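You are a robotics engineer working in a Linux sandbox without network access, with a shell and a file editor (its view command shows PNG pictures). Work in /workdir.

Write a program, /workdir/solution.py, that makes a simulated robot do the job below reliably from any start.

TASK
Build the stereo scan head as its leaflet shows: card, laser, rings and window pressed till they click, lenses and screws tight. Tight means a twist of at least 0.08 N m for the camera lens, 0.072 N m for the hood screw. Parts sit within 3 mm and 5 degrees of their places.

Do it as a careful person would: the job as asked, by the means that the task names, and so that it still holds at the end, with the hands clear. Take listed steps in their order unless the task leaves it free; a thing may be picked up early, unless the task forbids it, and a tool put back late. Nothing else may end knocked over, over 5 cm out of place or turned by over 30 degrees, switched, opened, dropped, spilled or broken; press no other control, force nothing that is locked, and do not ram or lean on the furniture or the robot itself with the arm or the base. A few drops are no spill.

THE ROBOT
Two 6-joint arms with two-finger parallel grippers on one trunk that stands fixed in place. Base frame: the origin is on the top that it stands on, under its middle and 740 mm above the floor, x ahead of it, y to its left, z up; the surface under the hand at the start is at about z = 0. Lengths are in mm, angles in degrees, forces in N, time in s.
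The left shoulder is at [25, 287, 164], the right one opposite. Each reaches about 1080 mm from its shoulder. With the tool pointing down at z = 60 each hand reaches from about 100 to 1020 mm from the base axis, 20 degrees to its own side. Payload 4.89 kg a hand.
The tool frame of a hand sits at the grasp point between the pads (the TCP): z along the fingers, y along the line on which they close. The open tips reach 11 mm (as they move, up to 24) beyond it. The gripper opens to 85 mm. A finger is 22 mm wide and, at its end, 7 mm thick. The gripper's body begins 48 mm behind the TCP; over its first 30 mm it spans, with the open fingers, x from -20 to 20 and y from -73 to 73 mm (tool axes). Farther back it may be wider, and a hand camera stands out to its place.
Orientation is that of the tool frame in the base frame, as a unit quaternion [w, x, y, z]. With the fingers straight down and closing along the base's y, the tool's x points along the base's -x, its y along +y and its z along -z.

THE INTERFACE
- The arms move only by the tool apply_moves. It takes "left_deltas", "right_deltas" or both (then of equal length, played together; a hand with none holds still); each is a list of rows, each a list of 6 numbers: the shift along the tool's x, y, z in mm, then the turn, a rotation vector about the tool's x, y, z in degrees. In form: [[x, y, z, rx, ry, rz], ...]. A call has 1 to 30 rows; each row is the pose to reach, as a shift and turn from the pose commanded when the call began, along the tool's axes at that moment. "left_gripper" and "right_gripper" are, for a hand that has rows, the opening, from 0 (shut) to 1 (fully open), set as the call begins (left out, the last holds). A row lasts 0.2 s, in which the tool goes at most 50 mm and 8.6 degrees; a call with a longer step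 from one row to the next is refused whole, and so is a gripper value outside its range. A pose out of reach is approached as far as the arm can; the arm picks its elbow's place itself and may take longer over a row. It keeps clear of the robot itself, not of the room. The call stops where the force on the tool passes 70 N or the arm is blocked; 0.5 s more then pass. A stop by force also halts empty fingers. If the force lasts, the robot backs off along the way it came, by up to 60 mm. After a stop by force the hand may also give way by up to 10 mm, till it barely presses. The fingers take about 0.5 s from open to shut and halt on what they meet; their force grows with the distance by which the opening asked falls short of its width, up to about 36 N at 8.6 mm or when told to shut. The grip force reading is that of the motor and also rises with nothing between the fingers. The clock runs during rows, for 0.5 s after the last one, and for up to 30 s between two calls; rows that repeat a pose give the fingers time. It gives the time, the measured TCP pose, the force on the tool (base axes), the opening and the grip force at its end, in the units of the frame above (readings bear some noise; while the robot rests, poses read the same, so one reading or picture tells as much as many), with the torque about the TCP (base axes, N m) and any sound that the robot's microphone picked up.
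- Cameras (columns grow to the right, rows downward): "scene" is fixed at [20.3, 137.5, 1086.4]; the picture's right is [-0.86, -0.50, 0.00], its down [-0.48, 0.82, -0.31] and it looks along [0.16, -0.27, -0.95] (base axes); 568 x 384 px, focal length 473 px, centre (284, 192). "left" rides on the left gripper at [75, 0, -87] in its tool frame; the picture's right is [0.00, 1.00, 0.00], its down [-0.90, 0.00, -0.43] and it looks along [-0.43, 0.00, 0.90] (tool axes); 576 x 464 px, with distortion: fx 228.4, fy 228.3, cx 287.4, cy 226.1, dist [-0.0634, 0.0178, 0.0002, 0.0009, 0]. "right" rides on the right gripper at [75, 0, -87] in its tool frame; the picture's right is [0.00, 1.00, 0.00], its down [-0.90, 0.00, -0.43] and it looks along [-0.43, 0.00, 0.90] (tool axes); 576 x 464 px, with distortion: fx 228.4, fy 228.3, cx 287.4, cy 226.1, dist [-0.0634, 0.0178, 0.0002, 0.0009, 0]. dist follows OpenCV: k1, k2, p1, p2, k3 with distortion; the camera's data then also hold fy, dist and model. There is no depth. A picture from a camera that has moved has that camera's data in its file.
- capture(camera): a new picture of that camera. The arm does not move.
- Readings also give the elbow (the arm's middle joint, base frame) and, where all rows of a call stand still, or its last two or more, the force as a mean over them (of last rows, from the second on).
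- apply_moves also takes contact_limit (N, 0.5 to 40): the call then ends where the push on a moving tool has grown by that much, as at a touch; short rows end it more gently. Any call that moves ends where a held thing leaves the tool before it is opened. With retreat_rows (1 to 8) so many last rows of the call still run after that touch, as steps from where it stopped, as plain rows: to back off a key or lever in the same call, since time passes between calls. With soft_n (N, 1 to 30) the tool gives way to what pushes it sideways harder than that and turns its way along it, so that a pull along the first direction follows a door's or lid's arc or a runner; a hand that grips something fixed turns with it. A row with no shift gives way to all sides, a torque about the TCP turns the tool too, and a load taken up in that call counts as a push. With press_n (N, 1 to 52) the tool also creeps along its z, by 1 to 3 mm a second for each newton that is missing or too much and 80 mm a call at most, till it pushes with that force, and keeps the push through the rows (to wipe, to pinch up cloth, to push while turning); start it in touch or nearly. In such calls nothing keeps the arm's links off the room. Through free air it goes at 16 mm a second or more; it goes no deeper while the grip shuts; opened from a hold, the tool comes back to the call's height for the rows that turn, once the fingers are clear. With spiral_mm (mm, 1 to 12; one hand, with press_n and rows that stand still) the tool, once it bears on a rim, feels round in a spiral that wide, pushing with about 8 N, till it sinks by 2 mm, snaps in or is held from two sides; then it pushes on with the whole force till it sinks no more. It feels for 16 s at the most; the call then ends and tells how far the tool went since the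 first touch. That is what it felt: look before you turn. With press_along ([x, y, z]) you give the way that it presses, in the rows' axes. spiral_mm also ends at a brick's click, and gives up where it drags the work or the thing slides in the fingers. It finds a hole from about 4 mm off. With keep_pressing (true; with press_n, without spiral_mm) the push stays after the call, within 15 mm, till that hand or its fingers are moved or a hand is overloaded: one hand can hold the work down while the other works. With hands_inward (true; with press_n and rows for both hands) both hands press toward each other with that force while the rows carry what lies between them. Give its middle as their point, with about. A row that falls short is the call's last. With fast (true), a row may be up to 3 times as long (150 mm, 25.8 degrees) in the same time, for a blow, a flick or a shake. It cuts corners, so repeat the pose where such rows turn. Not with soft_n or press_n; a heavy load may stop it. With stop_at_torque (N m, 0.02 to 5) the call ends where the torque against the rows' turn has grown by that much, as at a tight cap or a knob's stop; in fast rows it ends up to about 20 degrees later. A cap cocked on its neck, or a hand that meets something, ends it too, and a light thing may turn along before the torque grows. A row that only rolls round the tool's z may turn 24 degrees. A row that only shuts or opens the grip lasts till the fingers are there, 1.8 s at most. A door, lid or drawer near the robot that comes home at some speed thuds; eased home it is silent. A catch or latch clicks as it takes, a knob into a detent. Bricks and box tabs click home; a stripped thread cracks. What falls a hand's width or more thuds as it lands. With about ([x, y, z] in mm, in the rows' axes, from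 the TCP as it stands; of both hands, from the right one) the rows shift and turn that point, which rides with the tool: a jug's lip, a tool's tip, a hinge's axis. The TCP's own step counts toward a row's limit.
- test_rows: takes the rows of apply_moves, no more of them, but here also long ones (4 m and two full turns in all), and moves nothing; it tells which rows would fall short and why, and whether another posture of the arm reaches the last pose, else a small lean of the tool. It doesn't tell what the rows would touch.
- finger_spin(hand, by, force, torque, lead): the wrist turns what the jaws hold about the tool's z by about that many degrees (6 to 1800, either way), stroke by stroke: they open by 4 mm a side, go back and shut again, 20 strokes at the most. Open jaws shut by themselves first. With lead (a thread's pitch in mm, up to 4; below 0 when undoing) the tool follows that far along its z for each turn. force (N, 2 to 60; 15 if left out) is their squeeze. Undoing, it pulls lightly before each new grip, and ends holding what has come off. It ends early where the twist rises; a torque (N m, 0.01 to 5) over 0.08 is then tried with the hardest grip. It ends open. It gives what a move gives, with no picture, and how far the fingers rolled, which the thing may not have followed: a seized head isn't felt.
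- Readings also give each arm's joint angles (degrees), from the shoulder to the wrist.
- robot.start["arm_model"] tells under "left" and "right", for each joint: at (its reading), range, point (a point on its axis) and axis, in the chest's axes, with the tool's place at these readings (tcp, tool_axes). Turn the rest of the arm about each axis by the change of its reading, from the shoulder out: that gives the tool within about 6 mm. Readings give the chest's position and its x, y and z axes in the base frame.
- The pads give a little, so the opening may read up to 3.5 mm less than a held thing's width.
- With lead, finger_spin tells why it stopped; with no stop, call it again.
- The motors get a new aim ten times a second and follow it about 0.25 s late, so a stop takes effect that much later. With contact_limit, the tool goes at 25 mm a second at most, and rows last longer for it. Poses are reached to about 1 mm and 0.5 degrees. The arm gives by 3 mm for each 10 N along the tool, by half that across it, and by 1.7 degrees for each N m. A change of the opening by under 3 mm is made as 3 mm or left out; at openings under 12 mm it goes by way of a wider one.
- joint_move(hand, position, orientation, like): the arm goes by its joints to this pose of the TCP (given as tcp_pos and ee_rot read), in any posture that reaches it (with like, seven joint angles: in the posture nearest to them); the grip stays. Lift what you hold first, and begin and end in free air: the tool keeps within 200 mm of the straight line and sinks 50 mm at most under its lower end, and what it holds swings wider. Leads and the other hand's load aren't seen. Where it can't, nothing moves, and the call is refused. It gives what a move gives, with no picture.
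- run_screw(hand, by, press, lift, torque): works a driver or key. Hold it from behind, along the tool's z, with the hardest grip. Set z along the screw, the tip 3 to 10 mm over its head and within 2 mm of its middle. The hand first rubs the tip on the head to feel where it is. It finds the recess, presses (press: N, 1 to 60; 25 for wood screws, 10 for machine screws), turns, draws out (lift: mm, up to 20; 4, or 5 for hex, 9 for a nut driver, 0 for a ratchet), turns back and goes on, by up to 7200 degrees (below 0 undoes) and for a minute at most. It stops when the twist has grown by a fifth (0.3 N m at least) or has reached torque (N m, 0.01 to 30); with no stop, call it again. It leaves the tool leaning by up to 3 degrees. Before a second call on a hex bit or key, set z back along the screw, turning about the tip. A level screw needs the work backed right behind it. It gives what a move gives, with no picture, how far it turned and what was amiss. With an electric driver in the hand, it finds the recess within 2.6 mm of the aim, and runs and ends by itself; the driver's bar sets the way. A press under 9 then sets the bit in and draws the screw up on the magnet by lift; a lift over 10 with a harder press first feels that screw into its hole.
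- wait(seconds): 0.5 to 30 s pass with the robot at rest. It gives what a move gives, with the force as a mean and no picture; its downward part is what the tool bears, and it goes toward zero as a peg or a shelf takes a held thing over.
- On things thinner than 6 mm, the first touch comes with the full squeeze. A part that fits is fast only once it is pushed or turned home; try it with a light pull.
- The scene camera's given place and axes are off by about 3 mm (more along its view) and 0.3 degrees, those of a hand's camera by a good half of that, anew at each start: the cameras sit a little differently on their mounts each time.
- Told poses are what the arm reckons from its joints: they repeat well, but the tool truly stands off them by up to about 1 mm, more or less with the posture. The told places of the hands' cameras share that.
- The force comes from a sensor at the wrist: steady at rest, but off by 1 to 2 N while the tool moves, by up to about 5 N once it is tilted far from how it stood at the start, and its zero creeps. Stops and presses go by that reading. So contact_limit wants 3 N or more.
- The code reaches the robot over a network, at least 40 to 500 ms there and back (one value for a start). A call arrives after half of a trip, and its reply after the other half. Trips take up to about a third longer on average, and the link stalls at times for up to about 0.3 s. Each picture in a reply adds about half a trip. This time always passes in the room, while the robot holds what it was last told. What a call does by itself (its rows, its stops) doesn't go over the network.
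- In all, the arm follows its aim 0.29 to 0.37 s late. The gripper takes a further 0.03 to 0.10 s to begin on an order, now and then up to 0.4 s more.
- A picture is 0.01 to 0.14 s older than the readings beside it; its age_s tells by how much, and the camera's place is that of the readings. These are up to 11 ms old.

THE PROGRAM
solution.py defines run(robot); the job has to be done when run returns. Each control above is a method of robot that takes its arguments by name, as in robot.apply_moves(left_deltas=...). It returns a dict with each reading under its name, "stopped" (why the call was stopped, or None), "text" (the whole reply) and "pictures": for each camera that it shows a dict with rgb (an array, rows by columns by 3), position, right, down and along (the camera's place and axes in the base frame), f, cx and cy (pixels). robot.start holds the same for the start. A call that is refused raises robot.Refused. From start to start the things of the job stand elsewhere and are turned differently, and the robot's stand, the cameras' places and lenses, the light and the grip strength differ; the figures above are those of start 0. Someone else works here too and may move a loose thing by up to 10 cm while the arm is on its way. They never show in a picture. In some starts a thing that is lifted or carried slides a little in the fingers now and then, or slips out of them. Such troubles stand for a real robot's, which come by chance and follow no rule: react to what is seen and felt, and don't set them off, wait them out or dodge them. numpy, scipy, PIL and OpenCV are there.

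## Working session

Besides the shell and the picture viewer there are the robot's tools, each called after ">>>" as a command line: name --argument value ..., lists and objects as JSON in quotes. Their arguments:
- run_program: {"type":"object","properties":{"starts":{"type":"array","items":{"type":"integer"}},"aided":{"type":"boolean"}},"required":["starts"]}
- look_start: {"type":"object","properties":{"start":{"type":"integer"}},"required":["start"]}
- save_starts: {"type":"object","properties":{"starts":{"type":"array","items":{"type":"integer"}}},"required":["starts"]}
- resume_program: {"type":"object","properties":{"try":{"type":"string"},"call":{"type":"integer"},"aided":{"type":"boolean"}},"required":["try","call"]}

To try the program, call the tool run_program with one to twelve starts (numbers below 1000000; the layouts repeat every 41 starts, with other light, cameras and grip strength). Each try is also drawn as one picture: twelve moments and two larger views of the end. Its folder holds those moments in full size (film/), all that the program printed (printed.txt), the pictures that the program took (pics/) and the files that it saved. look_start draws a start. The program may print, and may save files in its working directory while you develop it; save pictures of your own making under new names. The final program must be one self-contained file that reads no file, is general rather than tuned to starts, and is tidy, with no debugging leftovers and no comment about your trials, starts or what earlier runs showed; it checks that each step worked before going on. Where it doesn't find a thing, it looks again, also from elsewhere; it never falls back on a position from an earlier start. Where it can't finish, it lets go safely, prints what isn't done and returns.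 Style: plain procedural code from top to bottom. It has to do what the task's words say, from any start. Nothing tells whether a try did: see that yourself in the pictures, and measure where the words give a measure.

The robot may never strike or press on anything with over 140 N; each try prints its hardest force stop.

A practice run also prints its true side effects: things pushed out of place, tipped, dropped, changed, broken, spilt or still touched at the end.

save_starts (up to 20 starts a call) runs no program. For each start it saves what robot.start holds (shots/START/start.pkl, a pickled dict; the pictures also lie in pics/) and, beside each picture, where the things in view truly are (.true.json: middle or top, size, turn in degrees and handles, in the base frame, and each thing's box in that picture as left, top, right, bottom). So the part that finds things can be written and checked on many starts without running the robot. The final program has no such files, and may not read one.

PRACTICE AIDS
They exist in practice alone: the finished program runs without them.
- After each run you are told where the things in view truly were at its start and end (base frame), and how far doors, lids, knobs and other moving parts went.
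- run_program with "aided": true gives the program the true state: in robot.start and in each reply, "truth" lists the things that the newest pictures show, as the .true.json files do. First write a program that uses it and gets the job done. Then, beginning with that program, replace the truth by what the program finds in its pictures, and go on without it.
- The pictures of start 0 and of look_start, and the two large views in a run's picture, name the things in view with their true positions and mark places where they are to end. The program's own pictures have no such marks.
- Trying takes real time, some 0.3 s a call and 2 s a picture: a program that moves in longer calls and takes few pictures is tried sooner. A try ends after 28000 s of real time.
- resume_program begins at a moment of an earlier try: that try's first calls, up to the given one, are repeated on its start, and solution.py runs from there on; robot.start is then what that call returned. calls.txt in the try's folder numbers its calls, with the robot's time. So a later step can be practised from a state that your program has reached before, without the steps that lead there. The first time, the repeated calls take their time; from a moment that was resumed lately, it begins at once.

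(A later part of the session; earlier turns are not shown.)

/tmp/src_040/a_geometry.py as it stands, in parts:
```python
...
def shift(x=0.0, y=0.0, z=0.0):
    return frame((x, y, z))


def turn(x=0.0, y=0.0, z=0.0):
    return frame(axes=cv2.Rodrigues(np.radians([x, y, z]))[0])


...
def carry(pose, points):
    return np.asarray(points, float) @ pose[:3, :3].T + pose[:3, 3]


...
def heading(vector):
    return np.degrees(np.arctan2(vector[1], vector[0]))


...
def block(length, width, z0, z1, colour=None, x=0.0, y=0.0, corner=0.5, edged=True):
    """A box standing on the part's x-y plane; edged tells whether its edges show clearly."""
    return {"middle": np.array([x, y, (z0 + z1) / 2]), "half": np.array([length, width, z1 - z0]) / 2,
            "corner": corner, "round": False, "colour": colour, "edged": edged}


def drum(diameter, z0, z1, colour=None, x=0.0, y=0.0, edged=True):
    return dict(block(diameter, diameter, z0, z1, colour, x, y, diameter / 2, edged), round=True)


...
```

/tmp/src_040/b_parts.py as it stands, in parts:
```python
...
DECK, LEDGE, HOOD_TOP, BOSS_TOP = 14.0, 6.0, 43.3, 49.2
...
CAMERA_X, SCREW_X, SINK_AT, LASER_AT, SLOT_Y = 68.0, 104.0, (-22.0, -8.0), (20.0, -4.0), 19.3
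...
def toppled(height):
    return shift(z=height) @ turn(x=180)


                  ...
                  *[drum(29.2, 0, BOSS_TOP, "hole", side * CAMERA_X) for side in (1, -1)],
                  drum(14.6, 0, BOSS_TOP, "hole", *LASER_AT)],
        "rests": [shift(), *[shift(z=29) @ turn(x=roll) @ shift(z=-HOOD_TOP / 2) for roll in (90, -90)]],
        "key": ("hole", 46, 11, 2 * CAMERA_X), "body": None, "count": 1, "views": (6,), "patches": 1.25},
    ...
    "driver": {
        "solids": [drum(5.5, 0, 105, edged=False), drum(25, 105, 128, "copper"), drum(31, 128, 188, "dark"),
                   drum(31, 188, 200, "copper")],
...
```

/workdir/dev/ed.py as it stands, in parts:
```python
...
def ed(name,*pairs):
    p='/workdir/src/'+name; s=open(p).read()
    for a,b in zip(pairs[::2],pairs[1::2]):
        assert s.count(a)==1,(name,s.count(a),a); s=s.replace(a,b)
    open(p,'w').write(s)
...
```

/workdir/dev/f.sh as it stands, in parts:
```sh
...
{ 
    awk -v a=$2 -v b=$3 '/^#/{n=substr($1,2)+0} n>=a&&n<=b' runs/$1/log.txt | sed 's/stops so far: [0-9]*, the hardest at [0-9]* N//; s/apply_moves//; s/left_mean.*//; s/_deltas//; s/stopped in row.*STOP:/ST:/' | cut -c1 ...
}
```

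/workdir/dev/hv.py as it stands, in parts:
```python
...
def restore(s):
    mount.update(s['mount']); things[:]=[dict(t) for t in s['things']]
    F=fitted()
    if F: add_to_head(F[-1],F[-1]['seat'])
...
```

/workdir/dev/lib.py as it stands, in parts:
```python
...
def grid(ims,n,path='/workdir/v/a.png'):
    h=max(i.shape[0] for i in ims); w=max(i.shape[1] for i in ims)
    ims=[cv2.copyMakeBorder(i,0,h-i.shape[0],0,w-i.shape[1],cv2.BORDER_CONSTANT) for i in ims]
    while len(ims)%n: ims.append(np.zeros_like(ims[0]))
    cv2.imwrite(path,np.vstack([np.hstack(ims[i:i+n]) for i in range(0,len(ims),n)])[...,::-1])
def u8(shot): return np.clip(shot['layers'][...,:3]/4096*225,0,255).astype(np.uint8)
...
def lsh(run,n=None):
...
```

View /workdir/v/a.png

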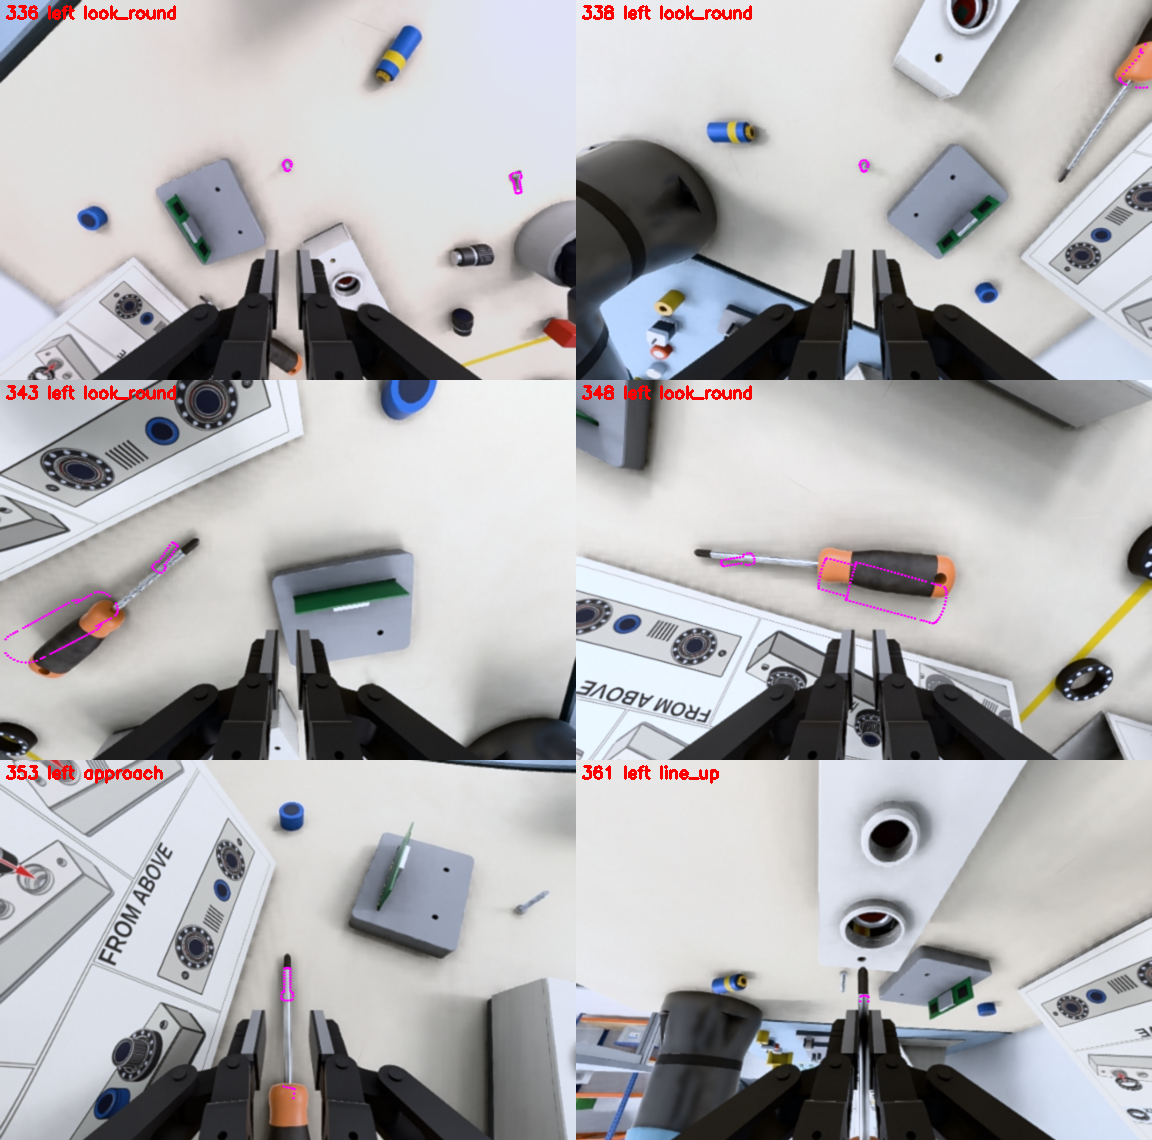

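```bash
cd /workdir; awk '/INJECT screw/{p=1} p{print} /RESULT screw/{exit}' runs/040_start16/log.txt | grep -v "touch\|probe\|contact_limit': 3.5" | sed 's/left_mean.*//; s/apply_moves//' | cut -c1-120 | awk '/does not go in/{p=1} p' | head -24; echo; for s in 18 14 17; do echo "=== $s"; dev/sm 040_start$s 'touch|> head|rose|> probe|> top' 110 | awk '/RESULT hood/{p=1} p{print}' | grep -v "lens" | head -40; done
```

```text
  > TROUBLE the screw does not go in
#420 1152.2  {'left_deltas': 19} l:[434.9, 483.2, 467.4] F[-1.2, -1.8, 0.3] w16.0  
#421 1157.6  {'right_deltas': 22} r:[191.3, -40.0, 140.4] F[0.2, -0.2, -0.1] w8.7  
#422 1161.2  {'right_deltas': 13} r:[339.4, -20.5, 101.1] F[-0.2, -0.1, -0.1] w8.7  
#423 1163.9  {'right_deltas': 4, 'contact_limit': 5} r:[338.7, -20.1, 60.0] F[0.3, 0.1, 0.2] w8.7  
#424 1166.5  {'right_deltas': 7, 'contact_limit': 3} r:[338.8, -20.3, 45.6] F[0.6, 0.1, 1.1] w8.7 stopped in row 7 (righ
#425 1167.9  {'right_deltas': 1, 'right_gripper': 0.26705882352941174} r:[338.8, -20.3, 45.6] F[0.5, -0.2, 0.1] w22.4 
#426 1169.9  {'right_deltas': 5} r:[339.3, -20.3, 95.4] F[0.3, -0.1, -0.8] w22.4  
#427 1171.3  {'left_deltas': 1, 'left_gripper': 0.10588235294117647} l:[435.1, 483.1, 467.1] F[-1.0, -1.6, 0.2] w10.1 
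#428 1174.6  {'left_deltas': 11} l:[416.4, 171.9, 362.9] F[-1.3, -1.1, 0.6] w10.1  
#429 snap left by survey
#430 1176.5  {'left_deltas': 2} l:[416.2, 126.8, 361.6] F[-1.5, -0.7, 0.4] w10.1  
#431 snap left by survey
#432 1181.9  {'right_deltas': 19} r:[436.4, -484.2, 466.1] F[0.7, 0.9, -0.6] w22.4  
#433 1184.4  {'left_deltas': 7} l:[428.8, 179.8, 213.5] F[-1.1, -1.0, 1.3] w10.1  
#434 snap left by survey
#435 1186.3  {'left_deltas': 2} l:[429.0, 134.7, 212.8] F[-0.5, -0.4, 1.2] w10.1  
#436 snap left by survey
#437 1189.3  {'left_deltas': 7} l:[428.9, -45.0, 213.0] F[-0.8, -0.7, 0.8] w10.1  
#438 snap left by survey
#439 1191.2  {'left_deltas': 2} l:[428.5, -89.9, 213.5] F[-1.5, -0.8, 0.1] w10.1  
#440 snap left by survey
#441 1194.2  {'left_deltas': 7} l:[271.3, 13.2, 213.0] F[-0.9, -1.3, 0.7] w10.1  
#442 snap left by survey

=== 18
 > RESULT hood True
===== 3 screw 153
 > way screw left 30.44 False 20 0.0
 > close screw [0.8 0.48 0.8 0.55] 0.87 [ 0.01 0.28 0.13 -2.01 0. 0.22]
 > short 0.22 [ 0.4 0.02 -0.22 0.05 0.1 -0.12]
 > TROUBLE the screw slipped out of the left hand
 TRUE screw [319.0, -292.0, 3.0] t 83 e[196 175 0] t84
 TRUE screw [220.0, -295.0, 3.0] t 83 e[295 178 0] t84
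 > way screw left 28.16 False 25 47.79
 > close screw [0.69] 0.73 [-0.17 1.77 0.13 3.26 0.33 -0.19]
 > short -4.6 [-3.36 -0.04 3.14 0.05 -0.05 0.02]
 TRUE held screw [-15.4 5.6 124.2] tilt 83 believed 0.1
 > TROUBLE the screw does not go in
 > way screw left 33.92 False 25 45.0
 > close screw [0.63 0.61 0.63 0.62 0.62 0.62 0.6 0.59 0.58 0.15 0.05 0.04] 0.74 [ 0.01 -0.44 -0.23 0.97 0.08 
 > short 0.51 [ 0.6 0.26 -0.11 -0.22 -0.08 -0.08]
 TRUE held screw [-14.9 5.5 123.8] tilt 83 believed 0.1
 > TROUBLE the screw does not go in
 TRUE screw [319.0, -292.0, 3.0] t 83 e[1 0 0] t84 e[-99 -3 0] t84
 TRUE screw [220.0, -295.0, 3.0] t 83 e[100 3 0] t84 e[0 0 0] t84
 TRUE screw [319.0, -292.0, 3.0] t 83 e[0 0 0] t84
 TRUE screw [220.0, -295.0, 3.0] t 83 e[99 3 0] t84
 > RESULT screw False
 > short -0.41 [-0.54 0.17 0.41 0.03 0.11 0.12]
 > handover [-0.2 0.39 -0.67 -0.31 0.08 -0.03]
 > short -0.41 [-0.07 -0.53 0.41 0. 0. -0.15]
 > handover [-0.14 0.43 0.63 0.24 0.06 0.15]
===== 4 screw 386
 > way screw left 30.0 False 20 0.0
 > close screw [0.73 0.59 0.78 0.55] 0.86 [ 0.13 0.07 0.27 -0.24 0.29 0.04]
 > short 0.22 [ 0.55 -0.47 -0.22 -0.16 0.2 0.11]
 > INJECT screw [ 396.9 -173.53 113.71] 58
 > TROUBLE the screw slipped out of the left hand
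 TRUE screw [382.0, -226.0, 3.0] t 84 e[-1 -1 0] t84 e[-164 -70 0] t84
 TRUE screw [220.0, -295.0, 3.0] t 83 e[161 68 0] t84 e[-2 -1 0] t84
 TRUE screw [382.0, -226.0, 3.0] t 84 e[-1 0 0] t84
 TRUE screw [220.0, -295.0, 3.0] t 83 e[-2 0 0] t84
 > way screw left 33.15 False 20 0.0
 > close screw [0.77 0.56 0.77 0.57 0.49 0.28] 0.88 [ 0.03 0.63 0.28 -0.55 0. 0.06]
 > short -0.08 [0.36 0.08 0.08 0.11 0.04 0.13]
=== 14
 > RESULT hood False
===== 2 screw 232
 > way screw left 33.11 False 20 0.0
 > close screw [0.77 0.72 0.77 0.77 0.74 0.73 0.38 0.37 0.1 ] 0.93 [ 0.19 0.8 1.74 -0.83 -0. 0.09]
 > short -0.38 [-0.09 -0.58 0.38 0. 0. 0.23]
 > TROUBLE the screw slipped out of the left hand
 TRUE screw [438.0, -269.0, 3.0] t 83 e[0 0 0] t84
 TRUE screw [248.0, -58.0, 3.0] t 83 e[ 190 -211 0] t84
 TRUE screw [438.0, -269.0, 3.0] t 83 e[0 0 0] t84
 > way screw left 28.86 False 20 0.0
 > close screw [0.78 0.7 0.77 0.76 0.7 0.7 0.6 0.35 0.12 0.12 0.11 0. 0. 0. 0. 0. ] 0.95 [ 0.06 0.14 1.35 -0.7
 > short -0.48 [-0.17 -0.33 0.48 -0.09 0.24 0.14]
 > handover [-0.46 -0.29 0.17 0.09 -0.11 0.09]
 TRUE held screw [1.2 0.2 1.8] tilt 1 believed 0.1
 > TROUBLE the screw does not go in
 > way screw right 61.9 True 25 0.0
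 > close screw [0.67 0.69] 0.75 [-3.11 -0.58 0. 0. 0. 0. ]
 > short -0.19 [0.49 0.18 0.19 0. 0. 0.23]
 TRUE held screw [-0.3 -0. -0.3] tilt 0 believed 0.2
 > fitted screw 0.0
 > RESULT screw True
 > short -0.52 [ 0.62 0.78 0.32 0.1 -0.08 0.14]
 > short -0.21 [-0.4 0.17 0.21 -0.12 -0.19 -0.14]
 > short -0.11 [-0.1 0.44 0.11 0.06 0.1 -0.15]
 > handover [-0.45 0.66 -0.05 0.11 -0.31 -0.01]
===== 4 screw 394
 > way screw left 29.28 False 20 0.0
 > close screw [0.65 0.54 0.72 0.72 0.65 0.63 0.6 0.6 0.55 0.55 0.55 0.53 0.52 0.4 0.35 0.26 0.25 0.19 0.08] 0
 > short -0.38 [-0.93 -0.15 0.38 0.04 -0.32 0.22]
 > handover [ 0.21 0.45 0.11 0.1 -0.09 0.05]
 > TROUBLE the right hand missed the screw
 > way screw left 33.89 False 20 0.0
 > close screw [0.75 0.34 0.75 0.63 0.6 0.54 0.52 0.51 0.37] 0.9 [-0.18 -0.99 -1.68 0.18 0. -0.02]
 > short -0.18 [-0.31 0.01 0.18 0.04 -0.32 -0.19]
 > handover [-0.57 -0.13 0.43 -0.1 -0.05 -0.15]
 > INJECT screw [298.9 -84.02 141.68] 66
 > TROUBLE the screw slipped out of the right hand
 TRUE screw [222.0, -49.0, 3.0] t 83 e[-1 0 0] t84
 TRUE screw [222.0, -49.0, 3.0] t 83 e[-1 0 0] t84
 > way screw left 33.02 False 20 0.0
=== 17
 > RESULT hood True
===== 4 screw 260
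 > way screw left 33.6 False 20 0.0
 > close screw [0.72 0.7 0.68 0.66 0.34 0.27] 0.78 [ 0.2 0.51 1.85 -2.47 0. 0.27]
 > short 0.02 [ 0.33 0.04 -0.02 -0.06 -0.1 0.26]
 > INJECT screw [ 262.33 -136.29 132.97] 68
 > TROUBLE the screw slid in the left hand
 > way screw left 33.92 False 20 0.0
 > close screw [0.63 0.47 0.63 0.46 0.44 0.27] 0.68 [-0.22 0.36 -2.03 0.07 0. -0.01]
 > short 0.22 [-0.63 -0.15 -0.22 -0.22 -0.13 -0.07]
 > handover [-0.09 -0.18 0.38 -0.22 -0.09 0.04]
 TRUE held screw [-3.2 -0.2 -1.3] tilt 14 believed 0.3
 > TROUBLE the screw does not go in
 > way screw left 61.25 True 25 0.0
 > close screw [0.] 0.17 [0. 0. 0. 0. 0. 0.]
 TRUE screw [369.0, -1.0, 3.0] t 83 e[ 0 -1 0] t84
 TRUE screw [369.0, -1.0, 3.0] t 83 e[ 1 -1 0] t84
 > way screw right 33.17 False 20 0.0
 > close screw [0.81 0.73 0.81 0.69 0.41 0.34] 0.93 [ 0.03 0.19 0.3 -0.4 -0. 0.04]
 > short -0.18 [ 0.42 -0.9 0.18 -0.18 0.19 -0.13]
 > handover [-0. -0.44 0.07 0.12 -0.14 -0.09]
 TRUE held screw [ 1.5 0.5 -1.6] tilt 1 believed 0.2
 > fitted screw 0.0
 > RESULT screw True
 > short 0.19 [-0.05 0.37 -0.19 0.01 -0.11 -0.02]
 > handover [-1.33 -0.19 0.66 0.06 0.04 0.26]
 > short 0.29 [ 0.44 -0.12 -0.29 -0.19 -0.31 0.06]
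 > handover [ 0.39 0.13 -0.25 -0.04 0.07 0.26]
===== 6 window 443
 > way window left 8.35 False 42 40.0
 > close window [0.89 0.89] 0.9 [1.19 0.09 0. 0. 0. 0. ]
 > short 0.02 [-0.56 0.22 -0.49 0.19 -0.01 -0.18]
 > INJECT window [ 244.44 -338.02 70.67] 55
 > TROUBLE the window slipped out of the left hand
 TRUE window [228.0, -335.0, 8.0] t 0 e[0 0 0] t0
 TRUE window [228.0, -335.0, 8.0] t 0 e[ 0 -1 0] t0
 > way window right 8.51 False 42 20.0
 > close window [0.99 0.98] 0.99 [-0.8 0.15 0. 0. 0. 0. ]
 > short -0.05 [ 0.87 -0.26 -0.26 0.01 0.04 -0. ]
 TRUE held window [1. 0.2 0.4] tilt 0 believed 0.2
```

```bash
cd /workdir; for d in runs/03[5-9]_* runs/040_*; do awk '/> way screw/{p=1; op=$7} p&&/_gripper.: 0.0}/{match($0,/ w[0-9.]+/); print op, substr($0,RSTART+2,RLENGTH-2); p=0}' $d/log.txt; done | sort | uniq -c | sort -k2,2n -k3,3n | awk '{printf "%s:%s x%s, ",$2,$3,$1}'; echo; python3 - <<'E'
import json,glob
for s in ('15',):
    pass
E
grep -h "found driver" runs/040_start15/log.txt; grep -i -h "driver" runs/040_start15/*.txt | grep -v "^  >" | cut -c1-200 | head
```

```text
20:0.0 x2, 20:3.5 x1, 20:3.6 x11, 20:3.9 x5, 20:4.0 x30, 20:4.1 x4, 25:0.0 x1, 25:6.0 x1, 25:6.1 x2, 25:6.4 x1, 25:8.6 x1, 25:8.8 x7, 25:8.9 x2, 37.78:4.0 x1, 39.88:3.9 x1, 42.0:26.0 x1, 42.0:26.3 x1, 42.0:26.4 x1, 42.0:26.5 x1, 49.32:8.9 x1, 49.43:0.0 x1, 
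  > found driver 0.8 [ 452.5  -157.65    3.69] [-0.09  0.99  0.07] False [0. 0.]
  > found driver 0.82 [ 372.4  -147.92    3.69] [0.3  0.95 0.07] False [0. 0.]
```

```bash
cd /workdir; ls shots | head -50 | tr '\n' ' '; cat dev/off.py; cat dev/hv.py | head -30; cat dev/lib.py | head -60; ls runs/040_start15; grep -n "def truth_list" -A12 dev/dbg.py
```

```text
0 1 10 11 12 13 14 15 16 17 18 19 2 3 4 5 6 7 8 9 """offline: load a saved state"""
exec(open('/workdir/dev/lib.py').read())
def note(*a): print('  >',*[np.round(x,2) if isinstance(x,(float,np.floating,np.ndarray)) else x for x in a])
def put(h,T,w=40):
    q=solve_arm(h,T) if T.ndim==2 else T; T=place_arm(h,q)[0][0]
    x,y,z,ww=Rotation.from_matrix(T[:3,:3]).as_quat(); now.update({h+'_tcp_pos':T[:3,3],h+'_ee_rot':[ww,x,y,z],h+'_joint angles':np.insert(q,2,0),h+'_width':w}); aim[h]=T
def state(run,tag):
    d=pickle.load(open(sorted(glob.glob(f'/workdir/runs/{run}*'),key=len)[0]+f'/state_{tag}.pkl','rb')); things[:]=d['things']; mount.update(d['mount']); bench.update(d['bench'])
    for h in HANDS: held[h]=None if d['held'][h] is None else things[d['held'][h]]; put(h,d['aim'][h] if solve_arm(h,d['aim'][h]) is not None else PARKS[0])
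    if fitted(): add_to_head(fitted()[-1],fitted()[-1]['seat'])
def why(hand,pose,width,skip=()):
    q=solve_arm(hand,pose)
    if q is None: return 'no ik'
    c,r,l=arm_balls(hand,q,width); pad=r+np.where(np.arange(len(r))<l,6,np.clip(r-8,0,4)); out={}
    for t in standing(*skip): out[t['kind']]=min(out.get(t['kind'],999),min((distance_to(s,carry(inverse(t['pose']),c[0,3:]))-pad[3:]).min() for s in MODELS[t['kind']]['solids']))
    d=clutter_distance(c[0,3:])-pad[3:]; out['clutter@'+str(c[0,3+d.argmin()].round())]=d.min(); out['total']=room(hand,[pose],width,skip=skip)
    return q.round(),[(k,round(v,1)) for k,v in sorted(out.items(),key=lambda kv:kv[1])[:3]]
exec(open('/workdir/dev/lib.py').read())
def restore(s):
    mount.update(s['mount']); things[:]=[dict(t) for t in s['things']]
    F=fitted()
    if F: add_to_head(F[-1],F[-1]['seat'])
def true_head(s):
    t=[u for u in s['truth'] if u['name'] in('scan head chassis',)]
    return t and (t[0]['centre'][:2],t[0]['yaw'])
if __name__=='__main__' and sys.argv[0].endswith('hv.py'):
    ims=[]
    for s in lsh(sys.argv[1]):
        if s['by']=='line_up' and (len(sys.argv)<3 or str(s['n']) in sys.argv[2].split(',')):
            restore(s); pose,share,count=fit(MODELS['head'],head_pose(),[s],(3,3,0,0,0,2),reaches=(7,4,2.5,2),screens=s['load'])
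            print(s['n'],round(share,2),count,pose[:2,3],round(heading(pose[:3,0]),1),true_head(s))
            ims.append(overlay(s,[(MODELS['head'],pose)],s=2,half=(150,170),screens=s['load']))
    grid(ims[:6],3)
import glob,pickle,json,sys,os,time
for _f in sorted(glob.glob('/workdir/src/*.py')): exec(compile(open(_f).read(),_f,'exec'))
np.set_printoptions(precision=2, suppress=True, linewidth=170)
def grid(ims,n,path='/workdir/v/a.png'):
    h=max(i.shape[0] for i in ims); w=max(i.shape[1] for i in ims)
    ims=[cv2.copyMakeBorder(i,0,h-i.shape[0],0,w-i.shape[1],cv2.BORDER_CONSTANT) for i in ims]
    while len(ims)%n: ims.append(np.zeros_like(ims[0]))
    cv2.imwrite(path,np.vstack([np.hstack(ims[i:i+n]) for i in range(0,len(ims),n)])[...,::-1])
def u8(shot): return np.clip(shot['layers'][...,:3]/4096*225,0,255).astype(np.uint8)
def overlay(shot,items,s=3,half=None,at=None,screens=()):
    pts=[]
    for model,pose in items:
        e=visible_edges(model,pose,shot,screens)
        if len(e): pts.append(project(shot,carry(pose,e[:,:3])))
    im=u8(shot); H,W=im.shape[:2]
    al=np.vstack(pts) if pts else np.array([[W/2,H/2]])
    if at is not None: al=project(shot,np.atleast_2d(at))
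    if half is None: lo=np.maximum(al.min(0)-12,0).astype(int); hi=np.minimum(al.max(0)+12,(W,H)).astype(int)
    else:
        c=np.clip((al.min(0)+al.max(0))/2,half,np.array((W,H))-half); lo=(c-half).astype(int); hi=lo+2*np.array(half)
    im=cv2.resize(im[lo[1]:hi[1],lo[0]:hi[0]],None,fx=s,fy=s,interpolation=cv2.INTER_CUBIC)
    for k,P in enumerate(pts):
        for p in P: cv2.circle(im,tuple((((p-lo+0.5)*s-0.5)*16).astype(int)),16,[(255,0,255),(0,255,0),(0,255,255)][k%3],-1,cv2.LINE_AA,4)
    return im
def rect(shot,T,xr,yr,s,tick=10):
    xs=np.arange(xr[0],xr[1],1/s); ys=np.arange(yr[1],yr[0],-1/s)
    X=np.stack(np.broadcast_arrays(xs[None,:],ys[:,None],0.),-1)
    uv=project(shot,carry(T,X)).astype(np.float32)
    im=cv2.remap(u8(shot),uv[...,0],uv[...,1],cv2.INTER_CUBIC)
    if tick:
        for x in range(-600,600,tick):
            for y in range(-600,600,tick):
                if xr[0]<=x<xr[1] and yr[0]<y<=yr[1]: cv2.circle(im,(int((x-xr[0])*s),int((yr[1]-y)*s)),3 if (x%50==0 and y%50==0) else 1,(255,0,255),-1)
    return im
def oldshots(run):
    return [dict(develop(s['pic'],s['hand'],frame(*s['pose']),85),tag=s['tag']) for s in pickle.load(open(f'/workdir/runs/{run}/shots.pkl','rb'))]
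def lsh(run,n=None):
    run=f'/workdir/runs/{run}' if os.path.isdir(f'/workdir/runs/{run}') else sorted(glob.glob(f'/workdir/runs/{run}*'))[-1]
    out=[]
    for f in sorted(glob.glob(run+'/sh/*.pkl')):
        if n is not None and int(f[-8:-4]) not in n: continue
        s=pickle.load(open(f,'rb')); out.append(s)
        if 'rgb' in s:
            rgb=s.pop('rgb').astype(np.float32); s['layers']=np.int16(4096*np.dstack([rgb,(rgb[...,2]-rgb[...,:2].mean(2))/(rgb.mean(2)+0.1)])); s.pop('colours',0); s.pop('unhidden',0)
    return out
def groups(model,pose,shots):
    marks=swatches(model); colour,group=marks[:,6].astype(int),marks[:,7].astype(int); halo=group<0
    P=carry(pose,marks[:,:3]); N=marks[:,3:6]@pose[:3,:3].T; F=np.zeros(len(P)); W=np.zeros(len(P))
    for s in shots:
        facing=(unit(camera(s)[:3,3]-P)*N).sum(-1); px=project(s,P)[None]
        w=np.where(halo,ramp(np.abs(facing),0.45,0.25),ramp(facing,0.15,0.6))*sample(unhidden(s),px)[0]
        f=np.array([sample(colours_of(s)[c],px[:,i:i+1])[0,0] for i,c in enumerate(colour)])
        f[halo]=(1-f[halo])*(0.5+0.5*sample(colours_of(s)[-1],px)[0][halo]); F+=w*f; W+=w
    return ' '.join(f"{g}:{COLOURS[colour[group==g][0]]}{F[group==g].sum()/W[group==g].sum():.2f}/{W[group==g].sum()/len(shots):.0f}" for g in np.unique(group) if W[group==g].sum()>0.5)
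calls.txt
film
film.png
log.txt
pics
printed.txt
sh
solution.py
state_0.pkl
state_1.pkl
state_2.pkl
state_3.pkl
45:def truth_list():
46-    t=TRUTH.get('last') or []
47-    return t['things'] if isinstance(t,dict) else t
48-def audit():
49-    """compare beliefs with the newest truth"""
50-    out=[]
51-    for t in things:
52-        c=carry(pose_of(t),(0,0,max(s['middle'][2]+s['half'][2] for s in MODELS[t['kind']]['solids'])/2))
53-        m=[u for u in truth_list() if NAMES.get(u['name'])==t['kind']]
54-        if m:
55-            u=min(m,key=lambda u:np.linalg.norm(c-u['centre'])); d=np.array(u['centre'])-c
56-            if t['state']=='held': log('  TRUE held',t['kind'],'off in tool axes',np.round(tool(next(h for h in HANDS if held[h] is t))[:3,:3].T@d,1),'tilt',u['tilt'],'believed',round(angle_between(pose_of(t)[:3,2],UP),1))
57-_snap2=snap
```

```bash
cd /workdir; cat > dev/dv.py <<'E'
exec(open('/workdir/dev/hv.py').read().split("if __name__")[0])
for run in sys.argv[1:]:
    S=lsh(run); T=None
    for s in S:
        for u in s['truth']:
            if 'driver' in u['name'] and T is None: T=u; print(run,'first',s['n'],u['centre'],u.get('yaw'),u.get('size'))
    B=None
    for s in S:
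        for t in s['things']:
            if t['kind']=='driver' and B is None: B=t; print('   believed',carry(t['pose'],(0,0,100)).round(),round(heading(t['pose'][:3,2])),round(t['score'],2))
    L=[(s['n'],u['centre'],u.get('yaw')) for s in S for u in s['truth'] if 'driver' in u['name']]
    print('   moves',[l for i,l in enumerate(L) if i and np.abs(np.array(l[1])-L[i-1][1]).max()>2])
E
python3 dev/dv.py 040_start{15,18,3,8,11,12,14,16,17,19}
```

```text
040_start15 first 13 [443.0, -57.0, 15.0] -85.0 [204.0, 34.0, 31.0]
   believed [443. -58.  11.] 95 0.8
   moves [(306, [436.0, -59.0, 15.0], -76.0), (361, [271.0, -168.0, 160.0], 101.0), (393, [401.0, -53.0, 15.0], -106.0), (401, [265.0, -144.0, 167.0], 90.0), (403, [269.0, -135.0, 167.0], 90.0), (437, [404.0, -51.0, 15.0], -108.0)]
040_start18 first 13 [505.0, -104.0, 15.0] -86.0 [204.0, 34.0, 31.0]
   believed [ 504. -106.   11.] 94 0.82
   moves [(195, [307.0, -197.0, 163.0], 104.0), (227, [437.0, -110.0, 15.0], -86.0), (235, [307.0, -200.0, 164.0], 99.0), (275, [439.0, -109.0, 15.0], -87.0)]
040_start3 first 5 [437.0, -58.0, 15.0] -93.0 [204.0, 34.0, 31.0]
   believed [437. -60.  11.] 87 0.77
   moves []
040_start8 first 13 [496.0, -64.0, 15.0] -82.0 [204.0, 34.0, 31.0]
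   believed [496. -65.  11.] 98 0.81
   moves []
040_start11 first 13 [480.0, -177.0, 15.0] -87.0 [204.0, 34.0, 31.0]
   believed [ 480. -179.   11.] 92 0.78
   moves [(235, [465.0, -177.0, 15.0], -109.0)]
040_start12 first 5 [444.0, -10.0, 15.0] -92.0 [204.0, 34.0, 31.0]
   believed [444. -11.  11.] 88 0.83
   moves []
040_start14 first 13 [468.0, -46.0, 15.0] -81.0 [204.0, 34.0, 31.0]
   believed [468. -48.  11.] 99 0.81
   moves []
040_start16 first 13 [441.0, -56.0, 15.0] -83.0 [204.0, 34.0, 31.0]
   believed [442. -58.  11.] 97 0.75
   moves []
040_start17 first 13 [498.0, -158.0, 15.0] -93.0 [204.0, 34.0, 31.0]
   believed [ 497. -160.   11.] 87 0.82
   moves []
040_start19 first 13 [478.0, -116.0, 15.0] -93.0 [204.0, 34.0, 31.0]
   believed [ 479. -118.   11.] 87 0.79
   moves []
```

```bash
cd /workdir; cp -r src /tmp/src_041pre; python3 - <<'E'
exec(open('dev/ed.py').read())
ed('b_parts.py','''"solids": [drum(5.5, 0, 105, edged=False), drum(25''','''"solids": [drum(16, 0, 105, edged=False), drum(25''')
E
cat dev/ed.py; for s in 8 14; do awk '/INJECT hood/{p=1} p{print} /RESULT hood/{exit}' runs/040_start$s/log.txt | grep snap | head -12 | tr '\n' ' '; echo; done; grep -n 'drum(16, 0, 105' src/b_parts.py
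```

```text
import sys
def ed(name,*pairs):
    p='/workdir/src/'+name; s=open(p).read()
    for a,b in zip(pairs[::2],pairs[1::2]):
        assert s.count(a)==1,(name,s.count(a),a); s=s.replace(a,b)
    open(p,'w').write(s)
def defn(name,fn,text):
    """replace (or delete) a top-level function"""
    import re
    p='/workdir/src/'+name; s=open(p).read()
    m=re.search(r'^def '+fn+r'\(.*?(?=^\S|\Z)',s,re.S|re.M)
    m=re.search(r'^def '+fn+r'\(.*\n(?:(?:[ \t].*)?\n)*',s,re.M); assert m,fn
    tail=s[m.end():]
    open(p,'w').write(s[:m.start()]+(text.strip('\n')+'\n'+('\n\n' if tail else '') if text.strip() else '')+tail)
#128 snap left by look_round #130 snap left by look_round #132 snap left by look_round #136 snap left by survey #138 snap left by survey #140 snap left by survey #142 snap left by survey #144 snap left by survey #146 snap left by survey #148 snap left by survey #150 snap left by survey #152 snap left by survey 
#115 snap right by look_round #117 snap right by look_round #119 snap right by look_round #122 snap left by survey #124 snap left by survey #126 snap left by survey #128 snap left by survey #130 snap left by survey #132 snap left by survey #135 snap left by survey #137 snap left by survey #139 snap left by survey 
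118:        "solids": [drum(16, 0, 105, edged=False), drum(25, 105, 128, "copper"), drum(31, 128, 188, "dark"),
```

```bash
cd /workdir; cat > /tmp/t.py <<'E'
exec(open('/workdir/dev/hv.py').read().split("if __name__")[0])
ims=[]
for run,ns in (('040_start8',(128,130,132)),('040_start14',(115,117,119))):
    for s in lsh(run,ns):
        restore(s); ims.append(u8(s)[:340]); print([ (u['centre'],u['yaw'],u['tilt']) for u in s['truth'] if 'hood' in u['name'] and 'screw' not in u['name']])
grid(ims,2)
E
python3 /tmp/t.py
```

```text
[([178.0, -80.0, 25.0], -111.0, 180)]
[([178.0, -80.0, 25.0], -111.0, 180)]
[([178.0, -80.0, 25.0], -111.0, 180)]
[([311.0, -101.0, 25.0], 57.0, 180)]
[([311.0, -101.0, 25.0], 57.0, 180)]
[([311.0, -101.0, 25.0], 57.0, 180)]
```

View /workdir/v/a.png

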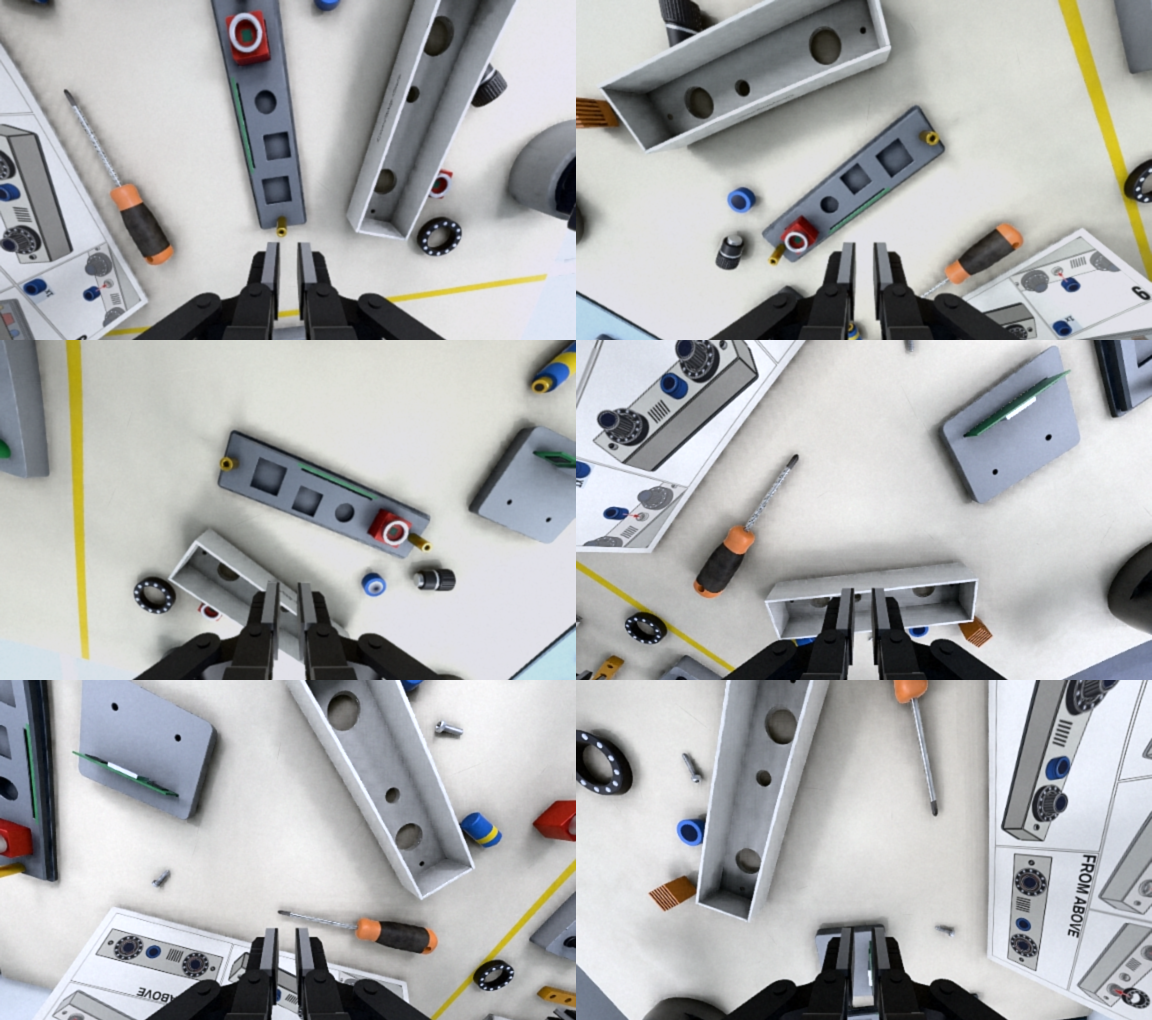

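```bash
cd /workdir; python3 - <<'E'
exec(open('dev/ed.py').read())
ed('b_parts.py','''                  drum(14.6, 0, BOSS_TOP, "hole", *LASER_AT)],
        "rests": [shift(), *[shift(z=29) @ turn(x=roll) @ shift(z=-HOOD_TOP / 2) for roll in (90, -90)]],''',
'''                  drum(14.6, 0, BOSS_TOP, "hole", *LASER_AT),
                  block(229, 53, HOOD_TOP, 0, "shade"), block(229, 53, HOOD_TOP, 0, "metal", edged=False)],
        "rests": [shift(), *[shift(z=29) @ turn(x=roll) @ shift(z=-HOOD_TOP / 2) for roll in (90, -90)], toppled(BOSS_TOP)],''')
E
sed -n '/^def swatches/,/return model/p' src/e_finding.py | grep -n "well\|level\|inside"; grep -n "from_above\|hoods_on_side\|\"load\"" src/*.py
```

```text
22:            inside = distance_to(dict(mark, half=mark["half"] + (0, 0, 99)), skin)
23:            level = (normals[:, 2] * np.sign(mark["half"][2]) > 0.9) & (np.abs(skin[:, 2] - mark["middle"][2] - mark["half"][2]) < 0.5)
24:            names[level & (inside < 1)] = "None"
25:            well = level & (inside < -0.4 * mark["half"][0])
26:            names[well], group[well] = mark["colour"], len(solids) + index
src/c_vision.py:174:        seen = in_view(shot, carry(camera(shot), 400 * rays(shot, pixels)), shot.get("load", ()), border=0)
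src/d_motion.py:341:    shot["load"] = [(pose_of(held[hand]), MODELS[held[hand]["kind"]]["solids"])] if held[hand] else []
src/e_finding.py:117:def from_above(shots, layer, height, zone, step):
src/e_finding.py:131:    grid, plan_view = from_above(shots, lambda shot: colours_of(shot)[COLOURS.index(colour)], height, zone, step)
src/e_finding.py:209:def hoods_on_side(shots, zone, others):
src/e_finding.py:212:    grid, plan_view = from_above(shots, lambda shot: np.int16(shot["layers"] @ (0.3, 0.3, 0.3, 1.5)), 58, zone, 2.0)
src/g_survey.py:69:        found += hoods_on_side(shots, zone, others)
src/g_survey.py:219:                                 screens=shots[0]["load"] if len(shots) == 1 else ())
```

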